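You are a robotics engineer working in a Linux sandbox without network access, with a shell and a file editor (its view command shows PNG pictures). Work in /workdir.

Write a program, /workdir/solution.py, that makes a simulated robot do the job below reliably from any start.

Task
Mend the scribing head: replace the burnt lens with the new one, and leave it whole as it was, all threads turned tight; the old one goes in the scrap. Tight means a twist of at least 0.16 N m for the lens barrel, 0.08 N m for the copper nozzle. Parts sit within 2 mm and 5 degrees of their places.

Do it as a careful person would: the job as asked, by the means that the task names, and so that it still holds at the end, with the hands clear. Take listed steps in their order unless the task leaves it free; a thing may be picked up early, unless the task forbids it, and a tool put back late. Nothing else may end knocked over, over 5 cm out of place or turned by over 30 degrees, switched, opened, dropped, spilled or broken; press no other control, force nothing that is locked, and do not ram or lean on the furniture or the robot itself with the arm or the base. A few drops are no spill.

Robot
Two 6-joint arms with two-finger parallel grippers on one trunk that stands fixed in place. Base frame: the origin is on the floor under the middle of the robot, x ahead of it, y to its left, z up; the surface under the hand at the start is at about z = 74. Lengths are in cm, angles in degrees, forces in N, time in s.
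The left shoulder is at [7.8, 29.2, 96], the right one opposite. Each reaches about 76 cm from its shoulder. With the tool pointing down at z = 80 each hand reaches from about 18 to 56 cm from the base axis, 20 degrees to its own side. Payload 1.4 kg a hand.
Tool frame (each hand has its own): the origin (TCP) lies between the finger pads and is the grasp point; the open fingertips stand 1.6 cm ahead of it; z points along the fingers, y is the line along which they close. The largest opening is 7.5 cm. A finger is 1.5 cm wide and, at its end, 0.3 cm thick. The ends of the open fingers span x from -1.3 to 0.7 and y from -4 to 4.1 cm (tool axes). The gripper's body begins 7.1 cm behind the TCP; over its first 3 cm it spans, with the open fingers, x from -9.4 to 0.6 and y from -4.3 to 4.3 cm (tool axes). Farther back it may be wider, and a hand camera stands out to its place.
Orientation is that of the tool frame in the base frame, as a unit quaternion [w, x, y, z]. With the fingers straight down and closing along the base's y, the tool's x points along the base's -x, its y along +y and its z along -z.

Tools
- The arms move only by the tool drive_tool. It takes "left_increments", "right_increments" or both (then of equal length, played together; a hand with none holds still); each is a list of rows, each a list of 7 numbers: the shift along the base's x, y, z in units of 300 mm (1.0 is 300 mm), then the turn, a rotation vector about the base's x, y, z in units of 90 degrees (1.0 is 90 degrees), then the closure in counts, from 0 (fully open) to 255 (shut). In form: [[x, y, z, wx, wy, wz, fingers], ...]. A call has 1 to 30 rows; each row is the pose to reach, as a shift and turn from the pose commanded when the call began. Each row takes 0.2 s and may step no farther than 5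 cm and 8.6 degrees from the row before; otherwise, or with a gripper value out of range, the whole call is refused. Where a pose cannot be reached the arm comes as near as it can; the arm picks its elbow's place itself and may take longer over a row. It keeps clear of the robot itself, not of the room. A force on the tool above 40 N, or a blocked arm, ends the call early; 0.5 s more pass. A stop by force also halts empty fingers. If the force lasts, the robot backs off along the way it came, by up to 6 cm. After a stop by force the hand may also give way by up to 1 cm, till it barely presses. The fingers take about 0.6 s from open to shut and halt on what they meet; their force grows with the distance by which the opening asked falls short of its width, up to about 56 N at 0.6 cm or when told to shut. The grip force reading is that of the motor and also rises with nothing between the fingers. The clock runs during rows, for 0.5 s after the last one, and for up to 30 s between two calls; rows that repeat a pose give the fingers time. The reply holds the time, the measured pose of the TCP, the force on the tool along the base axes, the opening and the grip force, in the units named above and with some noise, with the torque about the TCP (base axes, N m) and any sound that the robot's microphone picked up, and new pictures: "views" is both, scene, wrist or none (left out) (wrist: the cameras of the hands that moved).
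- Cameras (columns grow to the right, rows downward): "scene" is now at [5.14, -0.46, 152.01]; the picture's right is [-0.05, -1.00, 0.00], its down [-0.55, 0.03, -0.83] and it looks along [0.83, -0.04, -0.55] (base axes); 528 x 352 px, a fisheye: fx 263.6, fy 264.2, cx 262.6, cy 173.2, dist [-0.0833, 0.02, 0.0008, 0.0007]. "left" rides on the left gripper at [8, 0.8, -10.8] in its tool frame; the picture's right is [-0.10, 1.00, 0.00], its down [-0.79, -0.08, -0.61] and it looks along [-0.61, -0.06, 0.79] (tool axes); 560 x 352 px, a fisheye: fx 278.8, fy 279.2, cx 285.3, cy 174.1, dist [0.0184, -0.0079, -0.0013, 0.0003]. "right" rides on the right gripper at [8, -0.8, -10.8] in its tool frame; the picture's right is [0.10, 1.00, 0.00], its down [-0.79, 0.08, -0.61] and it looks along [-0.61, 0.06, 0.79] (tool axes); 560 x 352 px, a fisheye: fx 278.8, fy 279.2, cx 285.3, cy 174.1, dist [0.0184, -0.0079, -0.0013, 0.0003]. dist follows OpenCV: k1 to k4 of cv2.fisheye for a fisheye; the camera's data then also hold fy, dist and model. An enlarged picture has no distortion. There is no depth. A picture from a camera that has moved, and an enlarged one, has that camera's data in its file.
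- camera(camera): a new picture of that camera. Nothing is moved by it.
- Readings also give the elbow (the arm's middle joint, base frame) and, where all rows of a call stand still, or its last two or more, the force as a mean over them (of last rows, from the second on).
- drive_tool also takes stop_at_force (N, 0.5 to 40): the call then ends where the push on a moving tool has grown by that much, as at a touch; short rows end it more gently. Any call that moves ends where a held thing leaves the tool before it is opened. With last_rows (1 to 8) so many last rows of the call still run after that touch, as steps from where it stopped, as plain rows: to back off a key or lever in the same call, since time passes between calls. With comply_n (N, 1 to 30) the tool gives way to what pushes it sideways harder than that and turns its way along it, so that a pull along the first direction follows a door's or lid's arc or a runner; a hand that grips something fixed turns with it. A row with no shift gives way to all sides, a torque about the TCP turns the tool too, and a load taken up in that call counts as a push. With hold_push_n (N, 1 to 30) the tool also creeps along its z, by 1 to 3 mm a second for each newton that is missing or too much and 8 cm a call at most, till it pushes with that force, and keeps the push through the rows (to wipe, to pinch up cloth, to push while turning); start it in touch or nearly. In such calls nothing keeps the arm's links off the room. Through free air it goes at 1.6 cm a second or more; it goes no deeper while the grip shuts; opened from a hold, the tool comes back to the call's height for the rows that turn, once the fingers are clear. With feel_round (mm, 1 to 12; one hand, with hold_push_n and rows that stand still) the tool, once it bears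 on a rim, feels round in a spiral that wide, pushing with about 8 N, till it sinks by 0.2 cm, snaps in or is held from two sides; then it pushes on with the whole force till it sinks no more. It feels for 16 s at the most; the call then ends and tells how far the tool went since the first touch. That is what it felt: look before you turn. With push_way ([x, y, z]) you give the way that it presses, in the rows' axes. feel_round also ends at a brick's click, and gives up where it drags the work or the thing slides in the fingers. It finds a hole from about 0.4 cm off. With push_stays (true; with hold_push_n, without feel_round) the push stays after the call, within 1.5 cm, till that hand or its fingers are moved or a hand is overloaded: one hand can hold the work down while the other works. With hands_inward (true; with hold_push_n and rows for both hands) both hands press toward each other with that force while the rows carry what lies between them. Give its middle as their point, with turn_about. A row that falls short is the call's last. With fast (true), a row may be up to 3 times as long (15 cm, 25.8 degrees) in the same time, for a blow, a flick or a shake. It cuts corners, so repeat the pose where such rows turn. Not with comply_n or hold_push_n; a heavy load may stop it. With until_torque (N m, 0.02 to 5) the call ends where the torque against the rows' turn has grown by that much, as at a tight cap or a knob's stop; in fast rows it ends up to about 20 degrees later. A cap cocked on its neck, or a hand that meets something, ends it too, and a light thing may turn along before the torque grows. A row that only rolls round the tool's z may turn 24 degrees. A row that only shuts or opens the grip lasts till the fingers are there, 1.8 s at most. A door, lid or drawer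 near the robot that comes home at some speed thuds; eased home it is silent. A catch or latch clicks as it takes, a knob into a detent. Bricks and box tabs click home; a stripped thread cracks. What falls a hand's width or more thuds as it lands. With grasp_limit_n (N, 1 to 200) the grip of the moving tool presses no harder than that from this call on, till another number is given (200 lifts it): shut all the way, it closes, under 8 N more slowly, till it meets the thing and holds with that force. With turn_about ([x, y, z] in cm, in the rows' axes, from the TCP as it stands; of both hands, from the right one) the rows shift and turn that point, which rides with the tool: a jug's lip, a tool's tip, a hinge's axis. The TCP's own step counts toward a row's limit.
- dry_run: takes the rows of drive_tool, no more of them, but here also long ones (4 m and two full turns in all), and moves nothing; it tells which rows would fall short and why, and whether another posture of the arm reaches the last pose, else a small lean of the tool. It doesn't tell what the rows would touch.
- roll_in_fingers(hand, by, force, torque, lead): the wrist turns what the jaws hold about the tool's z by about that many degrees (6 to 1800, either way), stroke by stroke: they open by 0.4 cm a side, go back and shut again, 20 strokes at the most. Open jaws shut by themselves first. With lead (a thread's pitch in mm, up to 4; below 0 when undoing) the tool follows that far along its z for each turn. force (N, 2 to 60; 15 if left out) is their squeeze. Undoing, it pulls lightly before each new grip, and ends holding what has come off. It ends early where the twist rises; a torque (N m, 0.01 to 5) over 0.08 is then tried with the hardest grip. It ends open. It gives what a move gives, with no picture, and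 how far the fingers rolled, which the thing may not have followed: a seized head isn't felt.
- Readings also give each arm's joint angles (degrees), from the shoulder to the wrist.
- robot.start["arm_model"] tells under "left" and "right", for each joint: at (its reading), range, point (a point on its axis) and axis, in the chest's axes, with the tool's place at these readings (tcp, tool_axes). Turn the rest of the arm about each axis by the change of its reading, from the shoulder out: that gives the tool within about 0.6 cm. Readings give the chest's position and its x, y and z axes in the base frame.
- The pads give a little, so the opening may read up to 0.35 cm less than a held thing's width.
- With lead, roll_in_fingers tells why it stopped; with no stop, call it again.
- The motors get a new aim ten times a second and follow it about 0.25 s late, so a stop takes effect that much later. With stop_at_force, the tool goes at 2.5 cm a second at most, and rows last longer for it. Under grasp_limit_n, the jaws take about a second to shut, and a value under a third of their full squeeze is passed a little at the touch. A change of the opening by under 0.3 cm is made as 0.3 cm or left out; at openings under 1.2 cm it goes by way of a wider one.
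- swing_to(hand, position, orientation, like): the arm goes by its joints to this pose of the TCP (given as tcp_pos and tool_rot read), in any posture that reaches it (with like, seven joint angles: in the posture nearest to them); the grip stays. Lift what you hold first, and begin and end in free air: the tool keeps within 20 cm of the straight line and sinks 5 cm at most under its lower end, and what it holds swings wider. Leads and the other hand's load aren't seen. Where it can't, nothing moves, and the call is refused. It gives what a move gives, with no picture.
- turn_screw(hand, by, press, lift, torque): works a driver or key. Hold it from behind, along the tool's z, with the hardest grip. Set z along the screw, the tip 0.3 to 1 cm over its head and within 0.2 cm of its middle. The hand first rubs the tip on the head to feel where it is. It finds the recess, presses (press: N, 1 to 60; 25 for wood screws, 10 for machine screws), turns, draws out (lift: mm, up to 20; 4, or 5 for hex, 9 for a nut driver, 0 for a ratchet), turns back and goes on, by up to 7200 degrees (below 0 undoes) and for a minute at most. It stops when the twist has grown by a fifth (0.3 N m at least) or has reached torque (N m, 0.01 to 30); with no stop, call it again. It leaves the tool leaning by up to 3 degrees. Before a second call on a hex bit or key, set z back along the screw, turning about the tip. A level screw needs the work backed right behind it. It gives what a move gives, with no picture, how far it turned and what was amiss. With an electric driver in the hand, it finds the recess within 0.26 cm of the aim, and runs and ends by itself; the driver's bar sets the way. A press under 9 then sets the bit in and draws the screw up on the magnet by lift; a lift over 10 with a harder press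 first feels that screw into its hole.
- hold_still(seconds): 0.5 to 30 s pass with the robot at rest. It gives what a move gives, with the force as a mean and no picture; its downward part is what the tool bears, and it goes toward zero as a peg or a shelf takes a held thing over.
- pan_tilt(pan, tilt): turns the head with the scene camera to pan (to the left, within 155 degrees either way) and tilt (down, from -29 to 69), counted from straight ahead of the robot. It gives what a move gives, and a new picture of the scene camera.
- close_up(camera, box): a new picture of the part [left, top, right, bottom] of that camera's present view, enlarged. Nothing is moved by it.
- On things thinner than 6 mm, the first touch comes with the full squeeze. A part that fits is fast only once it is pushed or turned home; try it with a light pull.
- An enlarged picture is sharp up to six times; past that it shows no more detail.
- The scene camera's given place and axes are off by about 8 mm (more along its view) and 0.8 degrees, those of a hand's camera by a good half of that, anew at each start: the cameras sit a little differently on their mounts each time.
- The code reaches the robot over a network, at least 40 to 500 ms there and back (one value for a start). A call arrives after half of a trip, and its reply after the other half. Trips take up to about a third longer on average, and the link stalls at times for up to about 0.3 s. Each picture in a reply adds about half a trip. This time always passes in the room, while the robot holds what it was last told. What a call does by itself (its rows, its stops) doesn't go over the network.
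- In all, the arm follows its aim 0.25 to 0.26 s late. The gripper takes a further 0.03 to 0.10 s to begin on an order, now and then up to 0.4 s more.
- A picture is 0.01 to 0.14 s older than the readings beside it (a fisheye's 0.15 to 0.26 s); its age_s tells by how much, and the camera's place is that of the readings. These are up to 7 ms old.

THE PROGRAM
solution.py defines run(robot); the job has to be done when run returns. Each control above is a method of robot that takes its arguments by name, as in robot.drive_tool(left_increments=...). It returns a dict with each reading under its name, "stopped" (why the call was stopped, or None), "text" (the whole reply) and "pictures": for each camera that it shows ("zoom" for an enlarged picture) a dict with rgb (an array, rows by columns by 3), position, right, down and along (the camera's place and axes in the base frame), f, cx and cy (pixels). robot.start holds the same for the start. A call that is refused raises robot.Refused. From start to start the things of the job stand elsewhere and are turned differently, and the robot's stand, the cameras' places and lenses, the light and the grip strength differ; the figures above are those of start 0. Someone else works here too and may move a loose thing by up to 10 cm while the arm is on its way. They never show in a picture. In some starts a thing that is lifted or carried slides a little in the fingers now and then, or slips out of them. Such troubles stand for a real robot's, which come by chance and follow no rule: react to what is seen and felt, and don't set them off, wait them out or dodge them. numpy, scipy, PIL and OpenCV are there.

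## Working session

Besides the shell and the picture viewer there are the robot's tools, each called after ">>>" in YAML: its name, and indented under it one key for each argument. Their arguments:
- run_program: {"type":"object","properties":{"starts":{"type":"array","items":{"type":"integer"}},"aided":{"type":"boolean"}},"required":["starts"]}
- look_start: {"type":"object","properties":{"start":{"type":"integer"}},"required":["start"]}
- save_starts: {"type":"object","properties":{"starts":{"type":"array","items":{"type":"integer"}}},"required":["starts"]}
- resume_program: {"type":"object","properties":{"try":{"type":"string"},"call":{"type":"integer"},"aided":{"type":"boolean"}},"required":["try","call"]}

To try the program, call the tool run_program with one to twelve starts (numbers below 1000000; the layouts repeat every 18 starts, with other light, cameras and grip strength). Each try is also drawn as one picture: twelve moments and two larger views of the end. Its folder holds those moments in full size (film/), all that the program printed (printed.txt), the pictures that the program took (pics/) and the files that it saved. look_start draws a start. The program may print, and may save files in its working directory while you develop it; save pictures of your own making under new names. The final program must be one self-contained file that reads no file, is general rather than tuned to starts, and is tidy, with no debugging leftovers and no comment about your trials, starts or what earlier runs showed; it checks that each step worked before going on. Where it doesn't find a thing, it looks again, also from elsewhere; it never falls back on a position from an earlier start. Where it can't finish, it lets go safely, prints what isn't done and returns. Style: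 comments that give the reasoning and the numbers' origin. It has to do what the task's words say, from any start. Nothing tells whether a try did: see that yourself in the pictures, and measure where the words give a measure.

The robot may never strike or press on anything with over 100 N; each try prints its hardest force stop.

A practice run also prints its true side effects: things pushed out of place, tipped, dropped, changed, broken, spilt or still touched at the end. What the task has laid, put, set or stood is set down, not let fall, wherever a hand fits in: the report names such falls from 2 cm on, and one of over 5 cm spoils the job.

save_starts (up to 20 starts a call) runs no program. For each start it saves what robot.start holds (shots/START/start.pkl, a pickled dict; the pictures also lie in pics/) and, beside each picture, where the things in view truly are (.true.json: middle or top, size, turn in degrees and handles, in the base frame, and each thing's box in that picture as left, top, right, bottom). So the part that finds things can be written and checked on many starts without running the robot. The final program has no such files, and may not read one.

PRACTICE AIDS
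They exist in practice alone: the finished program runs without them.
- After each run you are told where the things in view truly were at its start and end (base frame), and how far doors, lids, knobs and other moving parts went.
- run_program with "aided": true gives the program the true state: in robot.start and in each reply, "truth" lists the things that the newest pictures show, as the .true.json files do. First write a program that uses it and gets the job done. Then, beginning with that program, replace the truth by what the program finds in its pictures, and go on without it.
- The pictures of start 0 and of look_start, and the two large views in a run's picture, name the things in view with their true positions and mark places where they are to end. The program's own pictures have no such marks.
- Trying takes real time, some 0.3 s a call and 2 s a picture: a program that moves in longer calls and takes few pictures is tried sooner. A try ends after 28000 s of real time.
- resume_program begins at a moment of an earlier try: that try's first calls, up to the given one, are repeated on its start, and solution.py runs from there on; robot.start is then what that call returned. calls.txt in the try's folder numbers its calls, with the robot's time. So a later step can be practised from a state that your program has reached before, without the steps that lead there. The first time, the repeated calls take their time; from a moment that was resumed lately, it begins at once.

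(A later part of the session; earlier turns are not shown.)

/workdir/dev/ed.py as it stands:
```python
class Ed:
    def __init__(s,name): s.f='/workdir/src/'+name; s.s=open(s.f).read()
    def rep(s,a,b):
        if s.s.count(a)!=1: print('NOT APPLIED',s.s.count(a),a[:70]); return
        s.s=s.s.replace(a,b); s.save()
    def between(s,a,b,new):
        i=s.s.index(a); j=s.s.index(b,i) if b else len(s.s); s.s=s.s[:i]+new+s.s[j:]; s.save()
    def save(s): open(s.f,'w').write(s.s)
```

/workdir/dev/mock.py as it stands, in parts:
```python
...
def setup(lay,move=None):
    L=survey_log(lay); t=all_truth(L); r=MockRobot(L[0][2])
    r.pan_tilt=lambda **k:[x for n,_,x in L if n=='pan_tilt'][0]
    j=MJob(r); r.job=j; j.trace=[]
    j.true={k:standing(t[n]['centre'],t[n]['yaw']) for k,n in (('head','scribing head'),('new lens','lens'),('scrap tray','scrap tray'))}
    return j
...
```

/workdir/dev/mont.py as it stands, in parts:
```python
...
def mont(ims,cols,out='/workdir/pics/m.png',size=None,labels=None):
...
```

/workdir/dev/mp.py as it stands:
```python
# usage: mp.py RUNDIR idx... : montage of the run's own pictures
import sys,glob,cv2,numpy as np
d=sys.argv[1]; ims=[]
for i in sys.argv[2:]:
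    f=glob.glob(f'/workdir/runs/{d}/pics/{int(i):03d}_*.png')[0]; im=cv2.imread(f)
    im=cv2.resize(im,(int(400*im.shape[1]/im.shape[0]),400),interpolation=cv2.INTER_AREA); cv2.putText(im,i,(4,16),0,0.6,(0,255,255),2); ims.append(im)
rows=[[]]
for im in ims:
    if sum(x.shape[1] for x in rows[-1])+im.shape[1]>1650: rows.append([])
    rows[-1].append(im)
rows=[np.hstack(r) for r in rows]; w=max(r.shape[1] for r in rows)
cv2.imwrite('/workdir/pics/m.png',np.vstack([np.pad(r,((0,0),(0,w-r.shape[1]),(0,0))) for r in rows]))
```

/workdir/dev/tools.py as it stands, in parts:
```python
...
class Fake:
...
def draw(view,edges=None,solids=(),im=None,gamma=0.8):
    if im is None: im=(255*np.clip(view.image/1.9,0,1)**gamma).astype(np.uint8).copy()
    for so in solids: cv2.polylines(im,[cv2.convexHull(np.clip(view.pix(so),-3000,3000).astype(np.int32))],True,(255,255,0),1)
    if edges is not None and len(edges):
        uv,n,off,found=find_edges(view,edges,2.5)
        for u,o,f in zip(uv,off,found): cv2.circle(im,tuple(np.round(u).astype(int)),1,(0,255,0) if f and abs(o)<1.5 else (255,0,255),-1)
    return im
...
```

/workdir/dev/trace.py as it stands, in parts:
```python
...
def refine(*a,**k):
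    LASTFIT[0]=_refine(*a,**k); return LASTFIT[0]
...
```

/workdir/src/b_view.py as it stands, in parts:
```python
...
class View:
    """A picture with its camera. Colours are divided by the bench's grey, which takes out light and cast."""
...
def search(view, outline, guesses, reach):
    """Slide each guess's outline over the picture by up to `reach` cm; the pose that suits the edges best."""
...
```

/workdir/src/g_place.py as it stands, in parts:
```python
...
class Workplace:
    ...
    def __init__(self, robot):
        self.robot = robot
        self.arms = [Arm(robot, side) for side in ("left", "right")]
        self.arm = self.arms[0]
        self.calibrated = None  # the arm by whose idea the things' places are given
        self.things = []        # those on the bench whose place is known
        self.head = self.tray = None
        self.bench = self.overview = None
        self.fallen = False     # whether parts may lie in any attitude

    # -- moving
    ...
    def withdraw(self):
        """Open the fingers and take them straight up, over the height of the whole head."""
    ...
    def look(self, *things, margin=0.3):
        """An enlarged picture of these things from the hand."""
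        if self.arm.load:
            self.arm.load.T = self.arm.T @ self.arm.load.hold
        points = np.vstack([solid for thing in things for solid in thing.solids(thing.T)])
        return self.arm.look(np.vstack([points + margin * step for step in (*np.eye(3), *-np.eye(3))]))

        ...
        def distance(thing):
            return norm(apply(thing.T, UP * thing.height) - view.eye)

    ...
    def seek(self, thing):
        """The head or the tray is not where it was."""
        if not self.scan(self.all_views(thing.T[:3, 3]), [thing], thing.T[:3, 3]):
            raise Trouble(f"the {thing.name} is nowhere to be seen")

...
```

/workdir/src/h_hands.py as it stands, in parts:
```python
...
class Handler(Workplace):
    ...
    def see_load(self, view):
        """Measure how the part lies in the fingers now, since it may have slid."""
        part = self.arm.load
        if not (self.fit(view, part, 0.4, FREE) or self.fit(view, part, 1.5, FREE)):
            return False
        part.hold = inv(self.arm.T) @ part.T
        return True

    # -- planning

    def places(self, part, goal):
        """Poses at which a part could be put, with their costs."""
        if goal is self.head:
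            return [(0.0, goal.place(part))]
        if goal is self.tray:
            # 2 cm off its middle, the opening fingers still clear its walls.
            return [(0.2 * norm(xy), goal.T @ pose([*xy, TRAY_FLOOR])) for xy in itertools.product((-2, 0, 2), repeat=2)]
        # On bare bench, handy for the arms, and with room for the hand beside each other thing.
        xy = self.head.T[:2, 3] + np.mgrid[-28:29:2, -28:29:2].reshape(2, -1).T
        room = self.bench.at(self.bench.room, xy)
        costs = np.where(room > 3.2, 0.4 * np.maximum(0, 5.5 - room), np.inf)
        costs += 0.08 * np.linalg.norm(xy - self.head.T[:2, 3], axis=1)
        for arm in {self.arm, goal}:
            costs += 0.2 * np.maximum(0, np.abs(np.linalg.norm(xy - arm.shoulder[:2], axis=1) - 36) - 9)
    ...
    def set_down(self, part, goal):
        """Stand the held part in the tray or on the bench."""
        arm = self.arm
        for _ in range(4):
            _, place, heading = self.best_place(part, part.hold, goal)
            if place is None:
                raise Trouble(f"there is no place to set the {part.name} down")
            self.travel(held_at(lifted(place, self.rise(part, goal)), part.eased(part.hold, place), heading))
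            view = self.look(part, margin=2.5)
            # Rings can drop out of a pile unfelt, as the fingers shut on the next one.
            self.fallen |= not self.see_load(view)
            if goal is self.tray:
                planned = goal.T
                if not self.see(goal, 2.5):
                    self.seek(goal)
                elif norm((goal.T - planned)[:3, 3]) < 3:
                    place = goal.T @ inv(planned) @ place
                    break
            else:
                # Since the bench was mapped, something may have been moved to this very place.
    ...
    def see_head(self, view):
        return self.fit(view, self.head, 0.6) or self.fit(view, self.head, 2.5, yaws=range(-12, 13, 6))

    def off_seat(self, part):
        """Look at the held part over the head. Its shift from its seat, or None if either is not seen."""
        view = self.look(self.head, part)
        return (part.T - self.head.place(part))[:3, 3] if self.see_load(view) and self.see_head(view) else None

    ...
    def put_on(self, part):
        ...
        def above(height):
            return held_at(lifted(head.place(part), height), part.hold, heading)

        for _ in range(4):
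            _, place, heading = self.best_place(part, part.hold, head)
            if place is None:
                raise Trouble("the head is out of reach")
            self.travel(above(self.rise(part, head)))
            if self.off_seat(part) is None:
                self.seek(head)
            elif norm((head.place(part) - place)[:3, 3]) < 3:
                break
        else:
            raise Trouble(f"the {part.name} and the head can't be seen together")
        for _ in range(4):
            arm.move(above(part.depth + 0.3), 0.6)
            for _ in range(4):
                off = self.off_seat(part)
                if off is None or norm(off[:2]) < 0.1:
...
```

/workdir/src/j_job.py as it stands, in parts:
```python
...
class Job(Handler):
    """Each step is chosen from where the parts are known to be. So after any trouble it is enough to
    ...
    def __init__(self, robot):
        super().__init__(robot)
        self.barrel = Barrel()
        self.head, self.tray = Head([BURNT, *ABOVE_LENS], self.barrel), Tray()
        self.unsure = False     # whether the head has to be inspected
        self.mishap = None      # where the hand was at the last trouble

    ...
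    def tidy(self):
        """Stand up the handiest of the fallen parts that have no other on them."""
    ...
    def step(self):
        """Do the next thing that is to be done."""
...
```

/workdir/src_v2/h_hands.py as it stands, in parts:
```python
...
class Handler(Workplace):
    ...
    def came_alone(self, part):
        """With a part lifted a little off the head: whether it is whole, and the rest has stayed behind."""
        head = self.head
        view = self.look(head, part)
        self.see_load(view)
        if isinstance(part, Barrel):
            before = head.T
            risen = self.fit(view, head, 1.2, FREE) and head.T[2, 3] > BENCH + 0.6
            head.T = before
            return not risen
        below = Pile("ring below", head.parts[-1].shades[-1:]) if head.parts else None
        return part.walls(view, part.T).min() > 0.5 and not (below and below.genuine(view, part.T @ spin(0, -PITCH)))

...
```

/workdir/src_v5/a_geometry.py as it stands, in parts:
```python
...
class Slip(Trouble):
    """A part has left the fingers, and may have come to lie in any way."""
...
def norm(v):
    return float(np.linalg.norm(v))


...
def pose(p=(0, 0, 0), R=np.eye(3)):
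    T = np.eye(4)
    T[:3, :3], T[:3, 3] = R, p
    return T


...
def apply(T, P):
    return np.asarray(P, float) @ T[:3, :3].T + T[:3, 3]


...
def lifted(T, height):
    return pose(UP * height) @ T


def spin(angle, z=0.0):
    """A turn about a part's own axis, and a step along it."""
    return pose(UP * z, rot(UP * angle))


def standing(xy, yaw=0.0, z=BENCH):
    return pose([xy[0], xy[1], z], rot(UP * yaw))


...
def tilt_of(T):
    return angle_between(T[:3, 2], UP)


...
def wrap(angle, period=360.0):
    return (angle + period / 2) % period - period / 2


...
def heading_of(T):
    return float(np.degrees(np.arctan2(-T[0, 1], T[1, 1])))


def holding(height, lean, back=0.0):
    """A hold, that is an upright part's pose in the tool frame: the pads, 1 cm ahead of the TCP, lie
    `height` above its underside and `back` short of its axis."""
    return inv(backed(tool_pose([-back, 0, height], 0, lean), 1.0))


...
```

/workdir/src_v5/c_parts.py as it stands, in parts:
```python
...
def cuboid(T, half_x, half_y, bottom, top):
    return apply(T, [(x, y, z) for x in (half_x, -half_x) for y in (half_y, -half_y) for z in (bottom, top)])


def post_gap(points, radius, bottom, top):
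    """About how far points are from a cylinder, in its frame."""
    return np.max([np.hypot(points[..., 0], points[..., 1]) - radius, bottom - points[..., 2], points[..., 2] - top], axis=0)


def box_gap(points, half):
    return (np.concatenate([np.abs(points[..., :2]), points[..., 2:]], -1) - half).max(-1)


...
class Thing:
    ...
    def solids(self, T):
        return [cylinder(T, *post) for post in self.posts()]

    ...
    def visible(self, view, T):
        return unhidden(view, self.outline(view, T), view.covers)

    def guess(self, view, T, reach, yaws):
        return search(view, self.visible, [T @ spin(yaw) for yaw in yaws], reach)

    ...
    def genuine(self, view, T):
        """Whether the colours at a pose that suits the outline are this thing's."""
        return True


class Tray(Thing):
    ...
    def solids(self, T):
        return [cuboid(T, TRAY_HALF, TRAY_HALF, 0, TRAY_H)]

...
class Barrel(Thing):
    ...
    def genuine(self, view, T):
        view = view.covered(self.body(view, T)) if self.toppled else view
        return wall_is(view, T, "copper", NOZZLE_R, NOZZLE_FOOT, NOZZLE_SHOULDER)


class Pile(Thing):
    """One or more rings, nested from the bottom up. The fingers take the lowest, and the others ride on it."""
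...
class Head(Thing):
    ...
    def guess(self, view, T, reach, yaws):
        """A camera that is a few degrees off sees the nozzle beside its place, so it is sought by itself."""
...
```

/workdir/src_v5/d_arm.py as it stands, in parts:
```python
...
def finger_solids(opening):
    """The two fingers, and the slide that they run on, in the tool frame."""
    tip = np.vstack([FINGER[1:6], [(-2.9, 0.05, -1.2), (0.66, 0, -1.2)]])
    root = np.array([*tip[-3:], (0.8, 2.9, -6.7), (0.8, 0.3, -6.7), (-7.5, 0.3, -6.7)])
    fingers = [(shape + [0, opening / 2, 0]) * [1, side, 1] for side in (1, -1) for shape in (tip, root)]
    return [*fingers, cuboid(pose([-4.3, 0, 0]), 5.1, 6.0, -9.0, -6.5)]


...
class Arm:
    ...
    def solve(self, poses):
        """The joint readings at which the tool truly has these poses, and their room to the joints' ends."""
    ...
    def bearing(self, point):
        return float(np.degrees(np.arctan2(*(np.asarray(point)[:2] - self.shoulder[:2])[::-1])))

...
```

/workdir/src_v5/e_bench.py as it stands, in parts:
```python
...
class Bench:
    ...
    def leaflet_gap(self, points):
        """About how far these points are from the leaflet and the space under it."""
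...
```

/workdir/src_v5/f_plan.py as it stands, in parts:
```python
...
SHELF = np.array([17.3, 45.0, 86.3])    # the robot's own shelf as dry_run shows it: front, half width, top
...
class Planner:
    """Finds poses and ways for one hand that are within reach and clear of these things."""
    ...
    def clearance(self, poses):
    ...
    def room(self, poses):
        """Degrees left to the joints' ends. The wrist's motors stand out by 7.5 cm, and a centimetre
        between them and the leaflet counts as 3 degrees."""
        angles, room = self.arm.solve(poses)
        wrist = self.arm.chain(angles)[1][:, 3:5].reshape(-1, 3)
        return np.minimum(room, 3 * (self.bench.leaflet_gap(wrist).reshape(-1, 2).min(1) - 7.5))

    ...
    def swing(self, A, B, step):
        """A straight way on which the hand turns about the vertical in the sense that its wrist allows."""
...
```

>>> resume_program:
  try: "035_start144"
  call: 90
  aided: true

```text
start 144: the program ran to its end; ended at 164 s after 2 calls; force stops 0; side effects: lh burnt is still touched; lh spacer is still touched; picture: runs/038_start144/film.png
truly, at the start (base frame, cm): scribing head middle [46.8, 2.8, 76.6], turned -51.0 degrees; lens middle [47.2, -7.5, 74.9], turned -57.0 degrees; lens barrel middle [46.8, 2.8, 82.7], turned -51.0 degrees; copper nozzle middle [46.8, 2.8, 87.5], turned -51.0 degrees; scrap top [48.6, 22.3, 74.4], turned 54.0 degrees; scrap tray middle [48.6, 22.3, 75.1], turned -126.0 degrees; lens coaster middle [48.5, -16.0, 74.3], turned -90.0 degrees; red hose plug middle [40.3, 46.8, 74.7], turned -180.0 degrees; green hose plug middle [36.1, 48.3, 74.7], turned -180.0 degrees; leaflet middle [67.0, 1.0, 88.3], turned -90.0 degrees; yellow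 hose plug middle [44.5, 48.3, 74.7], turned -180.0 degrees
truly, at the end (base frame, cm): scribing head middle [46.8, 2.7, 76.6], turned -51.0 degrees; lens middle [47.2, -7.5, 74.9], turned -57.0 degrees; spacer ring middle [46.7, 2.8, 82.6], turned -50.0 degrees; cover window middle [46.7, 2.8, 84.0], turned -50.0 degrees; gas ring middle [46.7, 2.8, 85.4], turned -50.0 degrees; lens barrel middle [34.7, 8.9, 78.4], turned 12.0 degrees; copper nozzle middle [34.7, 8.9, 83.2], turned 12.0 degrees; burnt lens middle [46.7, 2.8, 81.2], turned -50.0 degrees; scrap top [48.6, 22.3, 74.4], turned 54.0 degrees; leaflet middle [67.0, 1.0, 88.3], turned -90.0 degrees; lens coaster middle [48.5, -16.0, 74.3], turned -90.0 degrees; scrap tray middle [48.6, 22.3, 75.1], turned -126.0 degrees
clock: 163.5
left_tcp_pos: [46.55, 2.5, 83.23]
left_tool_rot: [0.135, 0.303, 0.942, -0.048]
left_contact_force: [-0.2, 0.1, -1.0]
left_moment: [-0.02, -0.02, -0.02]
left_opening: 3.37
left_grip_force: 15.6
left_joint angles: [34.0, 48.9, 0.0, 68.2, 46.4, 89.0, -1.6]
left_elbow: [24.22, 17.79, 113.4]
right_tcp_pos: [28.39, -38.19, 100.99]
right_tool_rot: [0.001, 0.174, 0.985, 0.0]
right_contact_force: [-0.6, 0.0, 0.0]
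right_moment: [0.01, 0.0, 0.01]
right_opening: 7.5
right_grip_force: 0.2
right_joint angles: [-20.1, 2.4, 0.0, 95.3, 82.2, 90.0, 0.0]
right_elbow: [8.89, -31.09, 122.4]
left joints allow a turn about the tool's z of: [120.0, -120.0]
chest position: [0.01, -0.0, 96.01]
chest axes: [[1.0, 0.0, 0.0], [0.0, 1.0, 0.0], [0.0, 0.0, 1.0]]
head pan, tilt: [-0.1, 62.0]
scribing head [46.8, 2.7, 76.6] 0
lens [47.2, -7.5, 74.9] 0
spacer ring [46.7, 2.8, 82.6] 0
cover window [46.7, 2.8, 84.0] 0
gas ring [46.7, 2.8, 85.4] 0
lens barrel [34.7, 8.9, 78.4] 0
burnt lens [46.7, 2.8, 81.2] 0
lens coaster [48.5, -16.0, 74.3] 0
```

>>> resume_program:
  try: "035_start144"
  call: 91
  aided: true

```text
start 144: the program ran to its end; ended at 170 s after 2 calls; force stops 0; side effects: lh burnt is still touched; lh spacer is still touched; picture: runs/039_start144/film.png
truly, at the start (base frame, cm): scribing head middle [46.8, 2.8, 76.6], turned -51.0 degrees; lens middle [47.2, -7.5, 74.9], turned -57.0 degrees; lens barrel middle [46.8, 2.8, 82.7], turned -51.0 degrees; copper nozzle middle [46.8, 2.8, 87.5], turned -51.0 degrees; scrap top [48.6, 22.3, 74.4], turned 54.0 degrees; scrap tray middle [48.6, 22.3, 75.1], turned -126.0 degrees; lens coaster middle [48.5, -16.0, 74.3], turned -90.0 degrees; red hose plug middle [40.3, 46.8, 74.7], turned -180.0 degrees; green hose plug middle [36.1, 48.3, 74.7], turned -180.0 degrees; leaflet middle [67.0, 1.0, 88.3], turned -90.0 degrees; yellow hose plug middle [44.5, 48.3, 74.7], turned -180.0 degrees
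truly, at the end (base frame, cm): scribing head middle [46.8, 2.7, 76.6], turned -51.0 degrees; lens middle [47.2, -7.5, 74.9], turned -57.0 degrees; spacer ring middle [35.0, 26.8, 78.3], turned -22.0 degrees; cover window middle [35.0, 26.8, 79.7], turned -22.0 degrees; gas ring middle [35.0, 26.7, 81.1], turned -22.0 degrees; lens barrel middle [34.7, 8.9, 78.4], turned 12.0 degrees; copper nozzle middle [34.7, 8.9, 83.2], turned 12.0 degrees; burnt lens middle [35.0, 26.8, 76.9], turned -22.0 degrees; scrap top [48.6, 22.3, 74.4], turned 54.0 degrees; scrap tray middle [48.6, 22.3, 75.1], turned -126.0 degrees; lens coaster middle [48.5, -16.0, 74.3], turned -90.0 degrees; leaflet middle [67.0, 1.0, 88.3], turned -90.0 degrees
clock: 168.9
left_tcp_pos: [34.84, 26.7, 78.54]
left_tool_rot: [0.141, 0.065, 0.988, -0.013]
left_contact_force: [0.9, 0.0, -0.1]
left_mean force: [1.41, -0.42, -1.21]
left_moment: [0.05, 0.05, 0.0]
left_opening: 3.37
left_grip_force: 15.2
left_joint angles: [6.3, 16.3, 0.0, 134.7, 12.8, 89.3, -1.2]
left_elbow: [15.28, 29.0, 121.28]
right_tcp_pos: [28.41, -38.19, 101.02]
right_tool_rot: [0.001, 0.175, 0.985, 0.001]
right_contact_force: [0.5, 0.1, 0.6]
right_mean force: [-0.33, -0.14, 0.14]
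right_moment: [0.0, -0.02, -0.02]
right_opening: 7.5
right_grip_force: 0.1
right_joint angles: [-20.1, 2.4, 0.0, 95.3, 82.2, 89.9, 0.0]
right_elbow: [8.91, -31.1, 122.4]
left joints allow a turn about the tool's z of: [120.0, -120.0]
chest position: [0.01, -0.0, 96.01]
chest axes: [[1.0, 0.0, 0.0], [0.0, 1.0, 0.0], [0.0, 0.0, 1.0]]
head pan, tilt: [-0.1, 62.0]
scribing head [46.8, 2.7, 76.6] 0
lens [47.2, -7.5, 74.9] 0
spacer ring [35.0, 26.8, 78.3] 0
cover window [35.0, 26.8, 79.7] 0
gas ring [35.0, 26.7, 81.1] 0
lens barrel [34.7, 8.9, 78.4] 0
burnt lens [35.0, 26.8, 76.9] 0
lens coaster [48.5, -16.0, 74.3] 0
```

>>> resume_program:
  try: "035_start144"
  call: 91
  aided: false

```text
start 144: the program ran to its end; ended at 170 s after 2 calls; force stops 0; side effects: lh burnt is still touched; lh spacer is still touched; picture: runs/040_start144/film.png
truly, at the start (base frame, cm): scribing head middle [46.8, 2.8, 76.6], turned -51.0 degrees; lens middle [47.2, -7.5, 74.9], turned -57.0 degrees; lens barrel middle [46.8, 2.8, 82.7], turned -51.0 degrees; copper nozzle middle [46.8, 2.8, 87.5], turned -51.0 degrees; scrap top [48.6, 22.3, 74.4], turned 54.0 degrees; scrap tray middle [48.6, 22.3, 75.1], turned -126.0 degrees; lens coaster middle [48.5, -16.0, 74.3], turned -90.0 degrees; red hose plug middle [40.3, 46.8, 74.7], turned -180.0 degrees; green hose plug middle [36.1, 48.3, 74.7], turned -180.0 degrees; leaflet middle [67.0, 1.0, 88.3], turned -90.0 degrees; yellow hose plug middle [44.5, 48.3, 74.7], turned -180.0 degrees
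truly, at the end (base frame, cm): scribing head middle [46.8, 2.7, 76.6], turned -51.0 degrees; lens middle [47.2, -7.5, 74.9], turned -57.0 degrees; spacer ring middle [35.0, 26.8, 78.3], turned -22.0 degrees; cover window middle [35.0, 26.8, 79.7], turned -22.0 degrees; gas ring middle [35.0, 26.7, 81.1], turned -22.0 degrees; lens barrel middle [34.7, 8.9, 78.4], turned 12.0 degrees; copper nozzle middle [34.7, 8.9, 83.2], turned 12.0 degrees; burnt lens middle [35.0, 26.8, 76.9], turned -22.0 degrees; scrap top [48.6, 22.3, 74.4], turned 54.0 degrees; scrap tray middle [48.6, 22.3, 75.1], turned -126.0 degrees; lens coaster middle [48.5, -16.0, 74.3], turned -90.0 degrees; leaflet middle [67.0, 1.0, 88.3], turned -90.0 degrees
clock: 168.9
left_tcp_pos: [34.84, 26.7, 78.54]
left_tool_rot: [0.141, 0.065, 0.988, -0.013]
left_contact_force: [0.9, 0.0, -0.1]
left_mean force: [1.41, -0.42, -1.21]
left_moment: [0.05, 0.05, 0.0]
left_opening: 3.37
left_grip_force: 15.2
left_joint angles: [6.3, 16.3, 0.0, 134.7, 12.8, 89.3, -1.2]
left_elbow: [15.28, 29.0, 121.28]
right_tcp_pos: [28.41, -38.19, 101.02]
right_tool_rot: [0.001, 0.175, 0.985, 0.001]
right_contact_force: [0.5, 0.1, 0.6]
right_mean force: [-0.33, -0.14, 0.14]
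right_moment: [0.0, -0.02, -0.02]
right_opening: 7.5
right_grip_force: 0.1
right_joint angles: [-20.1, 2.4, 0.0, 95.3, 82.2, 89.9, 0.0]
right_elbow: [8.91, -31.1, 122.4]
left joints allow a turn about the tool's z of: [120.0, -120.0]
chest position: [0.01, -0.0, 96.01]
chest axes: [[1.0, 0.0, 0.0], [0.0, 1.0, 0.0], [0.0, 0.0, 1.0]]
head pan, tilt: [-0.1, 62.0]
```

```bash
cd /workdir; ls runs/039_start144 runs/039_start144/pics | tr '\n' ' ' | cut -c1-600; echo; cat runs/035_start144/pics/115_zoom.json | head -c 700; echo; cat runs/035_start144/pics/107_zoom.json | head -c 700
```

```text
runs/039_start144: calls.txt film film.png pics printed.txt solution.py  runs/039_start144/pics: 118_zoom.json 118_zoom.png 119_zoom.json 119_zoom.png 

{"position": [24.33, 28.87, 86.74], "right": [0.2236, 0.9745, 0.0221], "down": [0.5725, -0.1498, 0.8061], "along": [0.7888, -0.1676, -0.5914], "f": 529.8, "cx": 284.6, "cy": 225.6, "age_s": 0.188}
{"position": [38.38, 9.48, 89.75], "right": [0.6553, 0.7551, 0.0191], "down": [0.4345, -0.3976, 0.8082], "along": [0.6178, -0.5213, -0.5886], "f": 426.6, "cx": 299.9, "cy": 351.7, "age_s": 0.165}
```

>>> resume_program:
  try: "035_start144"
  call: 92
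  aided: false

```text
start 144: the program ran to its end; ended at 170 s after 2 calls; force stops 0; side effects: lh burnt is still touched; lh spacer is still touched; picture: runs/041_start144/film.png
truly, at the start (base frame, cm): scribing head middle [46.8, 2.8, 76.6], turned -51.0 degrees; lens middle [47.2, -7.5, 74.9], turned -57.0 degrees; lens barrel middle [46.8, 2.8, 82.7], turned -51.0 degrees; copper nozzle middle [46.8, 2.8, 87.5], turned -51.0 degrees; scrap top [48.6, 22.3, 74.4], turned 54.0 degrees; scrap tray middle [48.6, 22.3, 75.1], turned -126.0 degrees; lens coaster middle [48.5, -16.0, 74.3], turned -90.0 degrees; red hose plug middle [40.3, 46.8, 74.7], turned -180.0 degrees; green hose plug middle [36.1, 48.3, 74.7], turned -180.0 degrees; leaflet middle [67.0, 1.0, 88.3], turned -90.0 degrees; yellow hose plug middle [44.5, 48.3, 74.7], turned -180.0 degrees
truly, at the end (base frame, cm): scribing head middle [46.8, 2.7, 76.6], turned -51.0 degrees; lens middle [47.2, -7.5, 74.9], turned -57.0 degrees; spacer ring middle [35.0, 26.8, 78.3], turned -22.0 degrees; cover window middle [35.0, 26.8, 79.7], turned -22.0 degrees; gas ring middle [35.0, 26.7, 81.1], turned -22.0 degrees; lens barrel middle [34.7, 8.9, 78.4], turned 12.0 degrees; copper nozzle middle [34.7, 8.9, 83.2], turned 12.0 degrees; burnt lens middle [35.0, 26.8, 76.9], turned -22.0 degrees; scrap top [48.6, 22.3, 74.4], turned 54.0 degrees; scrap tray middle [48.6, 22.3, 75.1], turned -126.0 degrees; lens coaster middle [48.5, -16.0, 74.3], turned -90.0 degrees; leaflet middle [67.0, 1.0, 88.3], turned -90.0 degrees
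1.90 times; it has an f, cx and cy of its own
```

```bash
cd /workdir; python3 dev/mp.py 035_start144 132 133 140 141 143 147 150 152 154 157 159 165 170 174 176 182; sed -n 113,175p runs/035_start144/calls.txt | awk '{printf "%s:%s:%s ", $1,$2,substr($4,1,2)}'
```

```text
113:202.4:cl 114:203.7:cl 115:206.5:cl 116:207.8:cl 117:208.9:cl 118:241.1:dr 119:248.7:dr 120:248.9:cl 121:254.6:dr 122:254.7:cl 123:261.3:dr 124:261.5:cl 125:266.1:dr 126:266.3:cl 127:272.2:dr 128:272.4:cl 129:274.6:dr 130:274.8:cl 131:276.2:dr 132:279.1:dr 133:280.6:dr 134:289.7:dr 135:289.9:cl 136:291.6:dr 137:293.5:dr 138:295.5:dr 139:296.8:dr 140:297.0:cl 141:325.9:dr 142:330.8:dr 143:331.0:cl 144:333.2:dr 145:333.4:cl 146:334.8:dr 147:337.7:dr 148:339.2:dr 149:347.2:dr 150:347.4:cl 151:348.8:dr 152:350.7:dr 153:352.2:dr 154:354.1:dr 155:355.4:dr 156:355.7:cl 157:387.0:dr 158:399.0:dr 159:399.9:dr 160:400.0:cl 161:405.5:dr 162:405.7:cl 163:407.9:dr 164:408.1:cl 165:409.5:dr 166:410.6:dr 167:413.5:dr 168:415.1:dr 169:425.0:dr 170:425.2:cl 171:426.7:dr 172:428.6:dr 173:430.5:dr 174:431.8:dr 175:432.0:cl 
```

View /workdir/pics/m.png

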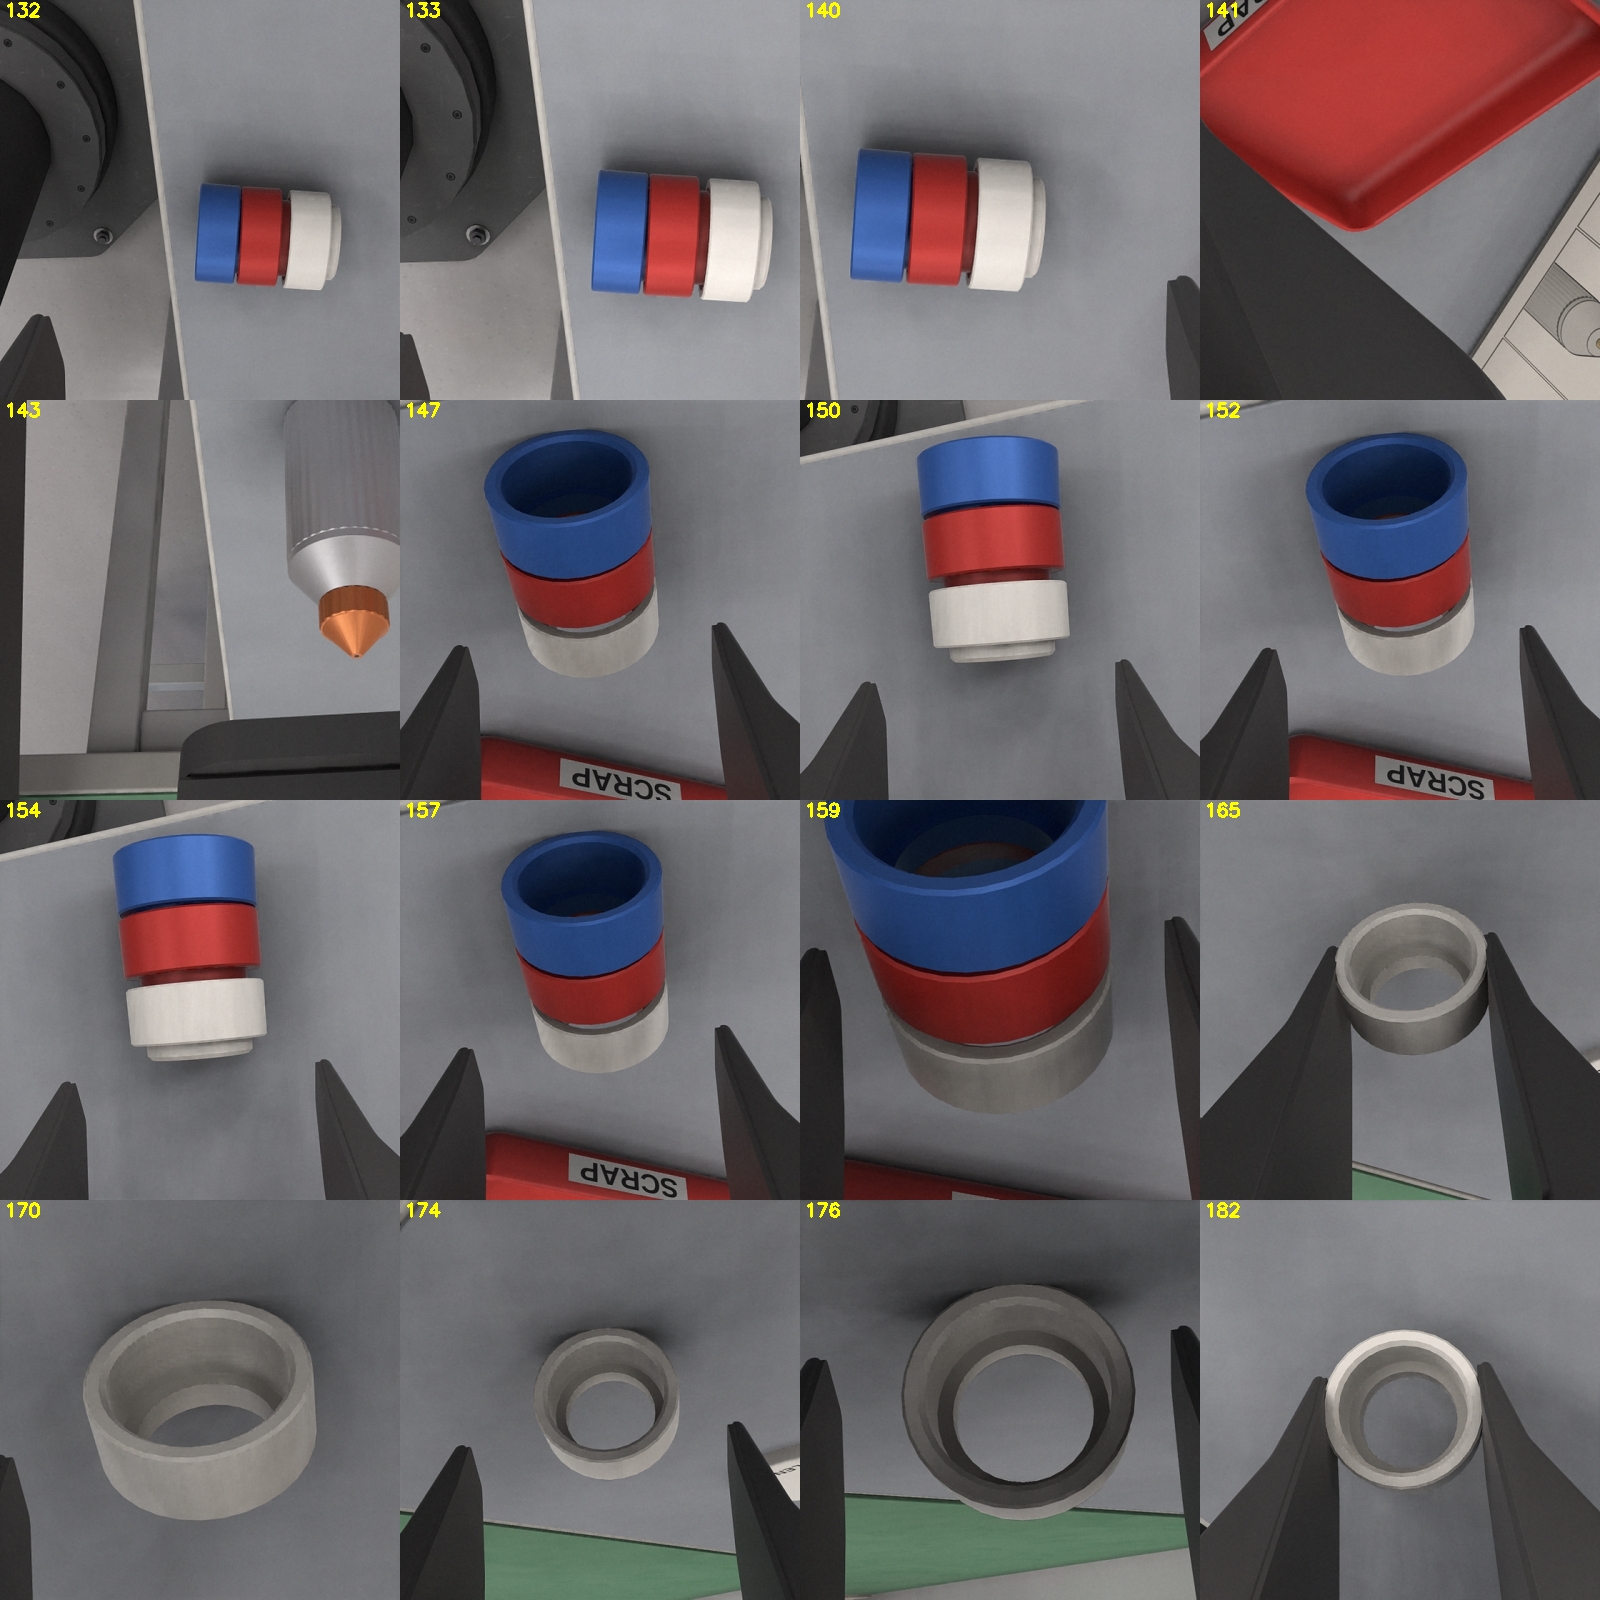

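```bash
cd /workdir; sed -n 60,143p src/a_geometry.py; grep -hE "fit (barrel|burnt|new|spacer)" runs/03[23]_start*/dbg.txt | awk '{for(i=1;i<=NF;i++) if($i ~ /^[01]\.[0-9][0-9]$/){print $3, $i; break}}' | sort -k2 -n | head -20 | tr '\n' ';'
```

```text
def inv(T):
    return pose(-T[:3, :3].T @ T[:3, 3], T[:3, :3].T)


def apply(T, P):
    return np.asarray(P, float) @ T[:3, :3].T + T[:3, 3]


def nudge(T, d):
    """T shifted by d[:3] and turned about its own origin by the rotation vector d[3:]."""
    return pose(T[:3, 3] + d[:3], rot(d[3:]) @ T[:3, :3])


def gap(A, B):
    """The nudge that takes B to A."""
    return np.r_[A[:3, 3] - B[:3, 3], rotvec(A[:3, :3] @ B[:3, :3].T)]


def lifted(T, height):
    return pose(UP * height) @ T


def spin(angle, z=0.0):
    """A turn about a part's own axis, and a step along it."""
    return pose(UP * z, rot(UP * angle))


def standing(xy, yaw=0.0, z=BENCH):
    return pose([xy[0], xy[1], z], rot(UP * yaw))


def yaw_of(T):
    return float(np.degrees(np.arctan2(T[1, 0], T[0, 0])))


def angle_between(a, b):
    return float(np.degrees(np.arccos(np.clip(unit(a) @ unit(b), -1, 1))))


def tilt_of(T):
    return angle_between(T[:3, 2], UP)


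def apart(A, B):
    """How much two poses of a round part differ, with 8 degrees between the axes counted as a centimetre."""
    return max(norm((A - B)[:3, 3]), angle_between(A[:3, 2], B[:3, 2]) / 8)


def wrap(angle, period=360.0):
    return (angle + period / 2) % period - period / 2


def tool_pose(point, heading, lean=0.0):
    """Fingers down at `point`, the camera looking along `heading`, the tips swung forward by `lean`."""
    return pose(point, rot(UP * heading) @ rot([0, 180 - lean, 0]))


def heading_of(T):
    return float(np.degrees(np.arctan2(-T[0, 1], T[1, 1])))


def holding(height, lean, back=0.0):
    """A hold, that is an upright part's pose in the tool frame: the pads, 1 cm ahead of the TCP, lie
    `height` above its underside and `back` short of its axis."""
    return inv(backed(tool_pose([-back, 0, height], 0, lean), 1.0))


def held_at(place, hold, heading):
    """The tool's pose that has a part at `place`, turned about the part's axis to come nearest to this heading."""
    wanted, closing = rot(UP * heading)[:, 1] @ place[:3, :3], hold[1, :3]     # the tool's y, in the part's frame
    return place @ spin(np.degrees(np.arctan2(wanted[1], wanted[0]) - np.arctan2(closing[1], closing[0]))) @ inv(hold)


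def backed(T, distance):
    return T @ pose([0, 0, -distance])


def line(A, B, step=1.0, turn=8.0):
    """Poses on the straight way from A to B, without A."""
    d = gap(B, A)
    n = int(max(1, np.ceil(norm(d[:3]) / step), np.ceil(norm(d[3:]) / turn)))
    return [nudge(A, d * i / n) for i in range(1, n + 1)]


burnt 0.12;spacer 0.12;spacer 0.20;spacer 0.21;spacer 0.23;burnt 0.39;burnt 0.39;barrel 0.52;barrel 0.52;burnt 0.53;barrel 0.56;barrel 0.56;barrel 0.56;barrel 0.56;barrel 0.56;barrel 0.56;burnt 0.56;barrel 0.58;barrel 0.58;burnt 0.61;
```

```bash
cd /workdir; cat > /tmp/e3.py <<'EOF'
import sys; sys.path.insert(0,'/workdir/dev')
from ed import Ed
e=Ed('f_plan.py')
e.between("        # The fingertips have to come close to the bench","    def room(self",'''        # The leaflet counts as 1.5 cm nearer, since only the scene camera has placed it. The post is the arm's own root.
        gaps = [self.bench.leaflet_gap(points) - 1.5, box_gap(points, SHELF), post_gap(points - self.arm.shoulder, 7, -30, 30),
                *(thing.distance(points) for thing in self.things)]
        aside, above = ((gap.reshape(len(poses), -1) - self.cloud[:, 3]).min(1) for gap in (np.min(gaps, axis=0), points[:, 2] - BENCH))
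        # The fingertips have to come close to the bench: half a centimetre above it is ample.
        return np.minimum(aside, 4 * above)

''')
EOF
python3 /tmp/e3.py
cat > dev/m12.py <<'EOF'
# planning test: a ring that has fallen near the head, in a given attitude
from mock import *
import copy as _c, io, contextlib
mode=sys.argv[1]; N=int(sys.argv[2]); res=[]
for lay in map(int,sys.argv[3:]):
    j0=setup(lay)
    for i in range(4): j0.step()
    j0.head.rings=[]; j0.withdraw(); rng=np.random.default_rng(lay)
    for n in range(N):
        j=_c.deepcopy(j0); j.robot.job=j
        while True:
            r=rng.uniform(4.5,8) if mode.endswith('near') else rng.uniform(7,16); xy=j.head.T[:2,3]+r*rot(UP*rng.uniform(0,360))[:2,0]
            part=Pile([ABOVE_LENS[0]]); part.toppled=True
            part.T=standing(xy,rng.uniform(0,360))@(pose(UP*RING_H,rot([180,0,0])) if mode.startswith('inv') else np.eye(4) if mode.startswith('up') else pose(UP*RING_R,rot([0,90,0]))@spin(0,-0.9))
            pts=np.vstack(part.solids(part.T)); d=min(t.distance(pts).min() for t in j.things)
            if d>0 and (d<0.7 or not mode.endswith('near')) and j.tray.distance(pts.mean(0))>1 and norm(xy-j.tray.T[:2,3])>8 and j.bench.leaflet_gap(pts).min()>1 and xy[0]>21 and (j.bench.at(j.bench.room,xy[None])[0]>1 or r<9): break
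        j.things.append(part); t0=time.time(); log=[]; start=part.T
        for k in range(6):
            try: j.tidy(); log.append(f'{j.arm.side[0]}{tilt_of(part.T):.0f}')
            except Trouble as e: log.append('!'+str(e)[-22:]); j.arm.load=None
            if not part.toppled or (len(log)>1 and log[-1]==log[-2] and 'reach' in log[-1]): break
        res.append(not part.toppled)
        print(lay,n,'ok ' if res[-1] else 'BAD',(start[:2,3]-j.head.T[:2,3]).round(),f'{time.time()-t0:.0f}s',log,flush=True)
print(mode,sum(res),len(res))
EOF
cd dev; export OMP_NUM_THREADS=1; (timeout 550 python3 m12.py inv 1 0 1 2 3 4 5 6 7 8 9 > /tmp/a.txt 2>&1 & timeout 550 python3 m12.py lie 1 0 1 2 3 4 5 6 7 8 9 > /tmp/b.txt 2>&1; wait); cat /tmp/a.txt /tmp/b.txt | cut -c1-200
```

```text
0 0 ok  [ 3. -7.] 40s ['r90', 'r0']
1 0 ok  [11. -4.] 60s ['!g is still upside down', 'r90', 'r0']
2 0 ok  [-6. -5.] 21s ['l90', 'l0']
3 0 ok  [1. 8.] 49s ['r90', 'r0']
4 0 ok  [  3. -11.] 44s ['r90', 'r0']
5 0 BAD [  5. -13.] 91s ['!g is still upside down', '!g is still upside down', '!g is still upside down', '!g is still upside down', '!g is still upside down', '!g is still upside down']
6 0 ok  [-7. 10.] 34s ['l90', 'l0']
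7 0 BAD [-3.  9.] 116s ['l90', '!clear way for the hand', '!clear way for the hand', '!clear way for the hand', '!clear way for the hand', '!clear way for the hand']
8 0 ok  [ 10. -10.] 53s ['r90', 'r0']
0 0 ok  [ 2. -6.] 57s ['l90', 'l90', 'l0']
1 0 ok  [10. -4.] 30s ['r90', 'r0']
2 0 ok  [-3. 10.] 9s ['r0']
3 0 ok  [0. 9.] 17s ['r0']
4 0 ok  [  2. -10.] 10s ['r0']
5 0 ok  [  6. -13.] 66s ['l90', 'l90', 'l0']
6 0 ok  [-6.  9.] 21s ['l0']
7 0 ok  [-3.  9.] 39s ['l90', 'l0']
8 0 ok  [ 10. -11.] 14s ['r0']
9 0 ok  [12. -7.] 68s ['!g is still upside down', '!g is still upside down', 'l90', 'l0']
lie 10 10
```

```bash
cd /workdir/dev; cat > m13.py <<'EOF'
import sys; sys.argv=['x','inv','1',sys.argv[1]]
from mock import *
_r=Planner.route
def route(p,goal,step):
    try: return _r(p,goal,step)
    except Trouble:
        a=p.arm; s=a.aim
        for nm,T in (('start',s),('goal',goal)):
            print(nm,T[:3,3].round(1),'rel hd',round(wrap(heading_of(T)-a.bearing(T[:3,3]))),'z axis',T[:3,2].round(2),'clear',p.clearance([T]).round(2),'room',p.room([T]).round(1),a.solve([T])[0].round())
        st=p.swing(s,goal,3); print('straight clear',p.clearance(st).round(1),'room',p.room(st).round())
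        up=[lifted(goal,h) for h in (2,5,8,11,15)]; print('above goal',p.clearance(up).round(1),p.room(up).round())
        print([(t.name,t.T[:2,3].round()) for t in p.things],a.side); sys.exit()
Planner.route=route
exec(open('m12.py').read().replace('from mock import *',''))
EOF
OMP_NUM_THREADS=1 timeout 500 python3 m13.py 7 | cut -c1-260
```

```text
start [42.2 -3.1 79.4] rel hd 87 z axis [-0.4  -0.4  -0.83] clear [1.79] room [8.7] [[28. 78. 34. 79. 58. 69.]]
goal [38.8 -6.5 79.8] rel hd -87 z axis [ 0.27  0.27 -0.92] clear [1.76] room [16.] [[ 60.  69.  45.  72. 112. -74.]]
straight clear [1.5 1.4 1.3 1.2 1.  0.9 0.8 0.7 0.6 0.9 1.1 1.3 1.5 1.6 1.4 1.3 0.9 1.1 1.3 1.4 1.5 1.6 1.7 1.8] room [-90. -90. -90. -90. -90. -90. -90. -90. -90. -90. -90. -90. -90. -90. -90. -90. -90. -90. -90. -90. -90. -90.   1.  16.]
above goal [ 3.4  6.1  8.7  8.9 10.9] [ 13.   7.  -1. -90. -90.]
[('head', array([38.,  9.])), ('scrap tray', array([23., 32.])), ('new lens', array([36., 22.])), ('barrel', array([26., 13.])), ('spacer ring', array([41., -4.]))] left
```

```bash
cd /workdir; cat > /tmp/e4.py <<'EOF'
import sys; sys.path.insert(0,'/workdir/dev')
from ed import Ed
e=Ed('f_plan.py')
e.between("        aside, above = (","    def room(self",'''        gaps = np.min(gaps, axis=0).reshape(len(poses), -1) - self.cloud[:, 3]
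        # The hand has to come close to the bench: half a centimetre above it is ample, and the very fingertips may touch it.
        heights = points[:, 2].reshape(len(poses), -1) - self.cloud[:, 3] - BENCH + 1.0 * (self.cloud[:, 2] > 1)
        return np.minimum(gaps, 4 * heights).min(1)

''')
e=Ed('h_hands.py')
e.rep('''        part.hold = inv(self.arm.T) @ part.T
        return True

''','''        part.hold = inv(self.arm.T) @ part.T
        return True

    def check_load(self, view):
        """Rings can drop out of a pile unfelt, as the fingers shut on the next one, and what is left may swing
        about the line between the pads. So if the load is not as it was, all that it may now be is tried."""
        arm, part, best = self.arm, self.arm.load, 20
        if self.see_load(view) or self.unsure:
            return
        view = arm.look(cuboid(arm.T, 4, 2, -5, 3))
        for rest in [part, *(Pile(part.rings[low:]) for low in range(1, len(part.rings)))]:
            for lean in range(-45, 76, 15):
                fit = refine(view, rest.visible, rest.guess(view, arm.T @ rest.holding(lean), 1.0, [0]), TOPPLED, 0.4)
                if fit.score > best and rest.genuine(view, fit.T):
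                    best, arm.load, rest.hold = fit.score, rest, inv(arm.T) @ fit.T
        raise Slip(f"the {part.name} has slid in the fingers")

''')
e.rep('''            # Rings can drop out of a pile unfelt, as the fingers shut on the next one.
            self.fallen |= not self.see_load(view)
''','''            self.check_load(view)
''')
e.rep('''            if self.off_seat(part) is None:
                self.seek(head)
''','''            view = self.look(head, part)
            self.check_load(view)
            if not self.see_head(view):
                self.seek(head)
''')
e=Ed('j_job.py')
e.rep('''        self.unsure = False     # whether the head has to be inspected
''','')
e=Ed('g_place.py')
e.rep('''        self.fallen = False     # whether parts may lie in any attitude
''','''        self.unsure = False     # whether something has gone wrong since the head was last inspected
        self.fallen = False     # whether parts may lie in any attitude
''')
EOF
python3 /tmp/e4.py
cat > dev/t_load.py <<'EOF'
from tools import *
import json,time
def pic(d,i):
    f=glob.glob(f'/workdir/runs/{d}/pics/{i:03d}_*.json')[0]; p=json.load(open(f)); p['rgb']=cv2.imread(f[:-4]+'png')[...,::-1].copy(); return p
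L=pickle.load(open('/workdir/runs/036_start144/log.pkl','rb')); F=pickle.load(open('/workdir/runs/036_start144/fits.pkl','rb'))
cases=[]
j=Job(Fake(L[0][2])); a=j.arms[0]
import re
me=np.array([float(x) for x in re.search(r'fingers True \[(.*)\]',open('/workdir/runs/036_start144/dbg.txt').read()).group(1).split()])
v=View(pic('035_start144',115)); T=v.given@inv(a.mount); v.T=T@pose(me)@a.mount; cases.append((v,T))
L=pickle.load(open('/workdir/runs/033_start142/log.pkl','rb')); F=pickle.load(open('/workdir/runs/033_start142/fits.pkl','rb'))
f=[x for x in F if x[1].startswith('burnt') and x[2]<0.45][0]
j=Job(Fake(L[0][2])); a=j.arms[1]; me=np.array([float(x) for x in re.search(r'fingers True \[(.*)\]',open('/workdir/runs/033_start142/dbg.txt').read()).group(1).split()])
v=View(L[f[0]][2]['pictures']['zoom']); T=v.given@inv(a.mount); v.T=T@pose(me)@a.mount; cases.append((v,T))
ims=[]
for v,T in cases:
    v.covers=[apply(T,s) for s in finger_solids(3.37)]; rings=[BURNT,*ABOVE_LENS]; out=[]; t0=time.time()
    for low in range(4):
        rest=Pile(rings[low:]); best=None
        for lean in range(-45,76,15):
            fit=refine(v,rest.visible,rest.guess(v,T@rest.holding(lean),1.0,[0]),TOPPLED,0.4); g=rest.genuine(v,fit.T)
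            if best is None or fit.score*g>best[0].score*best[1]: best=(fit,g,lean)
        fit,g,lean=best; pad=apply(inv(fit.T)@T,UP); h=inv(T)@fit.T
        print(low,lean,round(fit.share,2),fit.count,round(fit.score),g,'pad in part',pad,'lean',np.degrees(np.arctan2(-h[0,2],-h[2,2])).round(),'side',h[1,2].round(2))
        ims.append(cv2.resize(draw(v,rest.visible(v,fit.T)),(400,400),interpolation=cv2.INTER_AREA))
    print(time.time()-t0)
mont(ims,4)
EOF
cd dev; python3 t_load.py
```

```text
0 -45 0.52 176 8 False pad in part [-0.83  0.01  1.96] lean -45.0 side 0.03
1 -45 0.39 101 -23 False pad in part [-0.75 -0.02  2.81] lean -44.0 side -0.04
2 -45 0.61 72 16 False pad in part [-1.28 -0.13  0.29] lean -49.0 side -0.04
3 45 0.25 51 -25 False pad in part [-0.05  0.49  1.19] lean 40.0 side 0.03
3.433190107345581
0 -45 0.39 170 -36 False pad in part [-0.65  0.37  1.17] lean -41.0 side 0.0
1 -45 0.52 134 6 False pad in part [-0.65  0.35  1.81] lean -41.0 side 0.01
2 0 0.67 75 25 True pad in part [0.71 0.02 0.96] lean 16.0 side 0.01
3 30 0.96 53 49 True pad in part [-0.04 -0.02 -0.  ] lean 19.0 side -0.01
3.164628267288208
```

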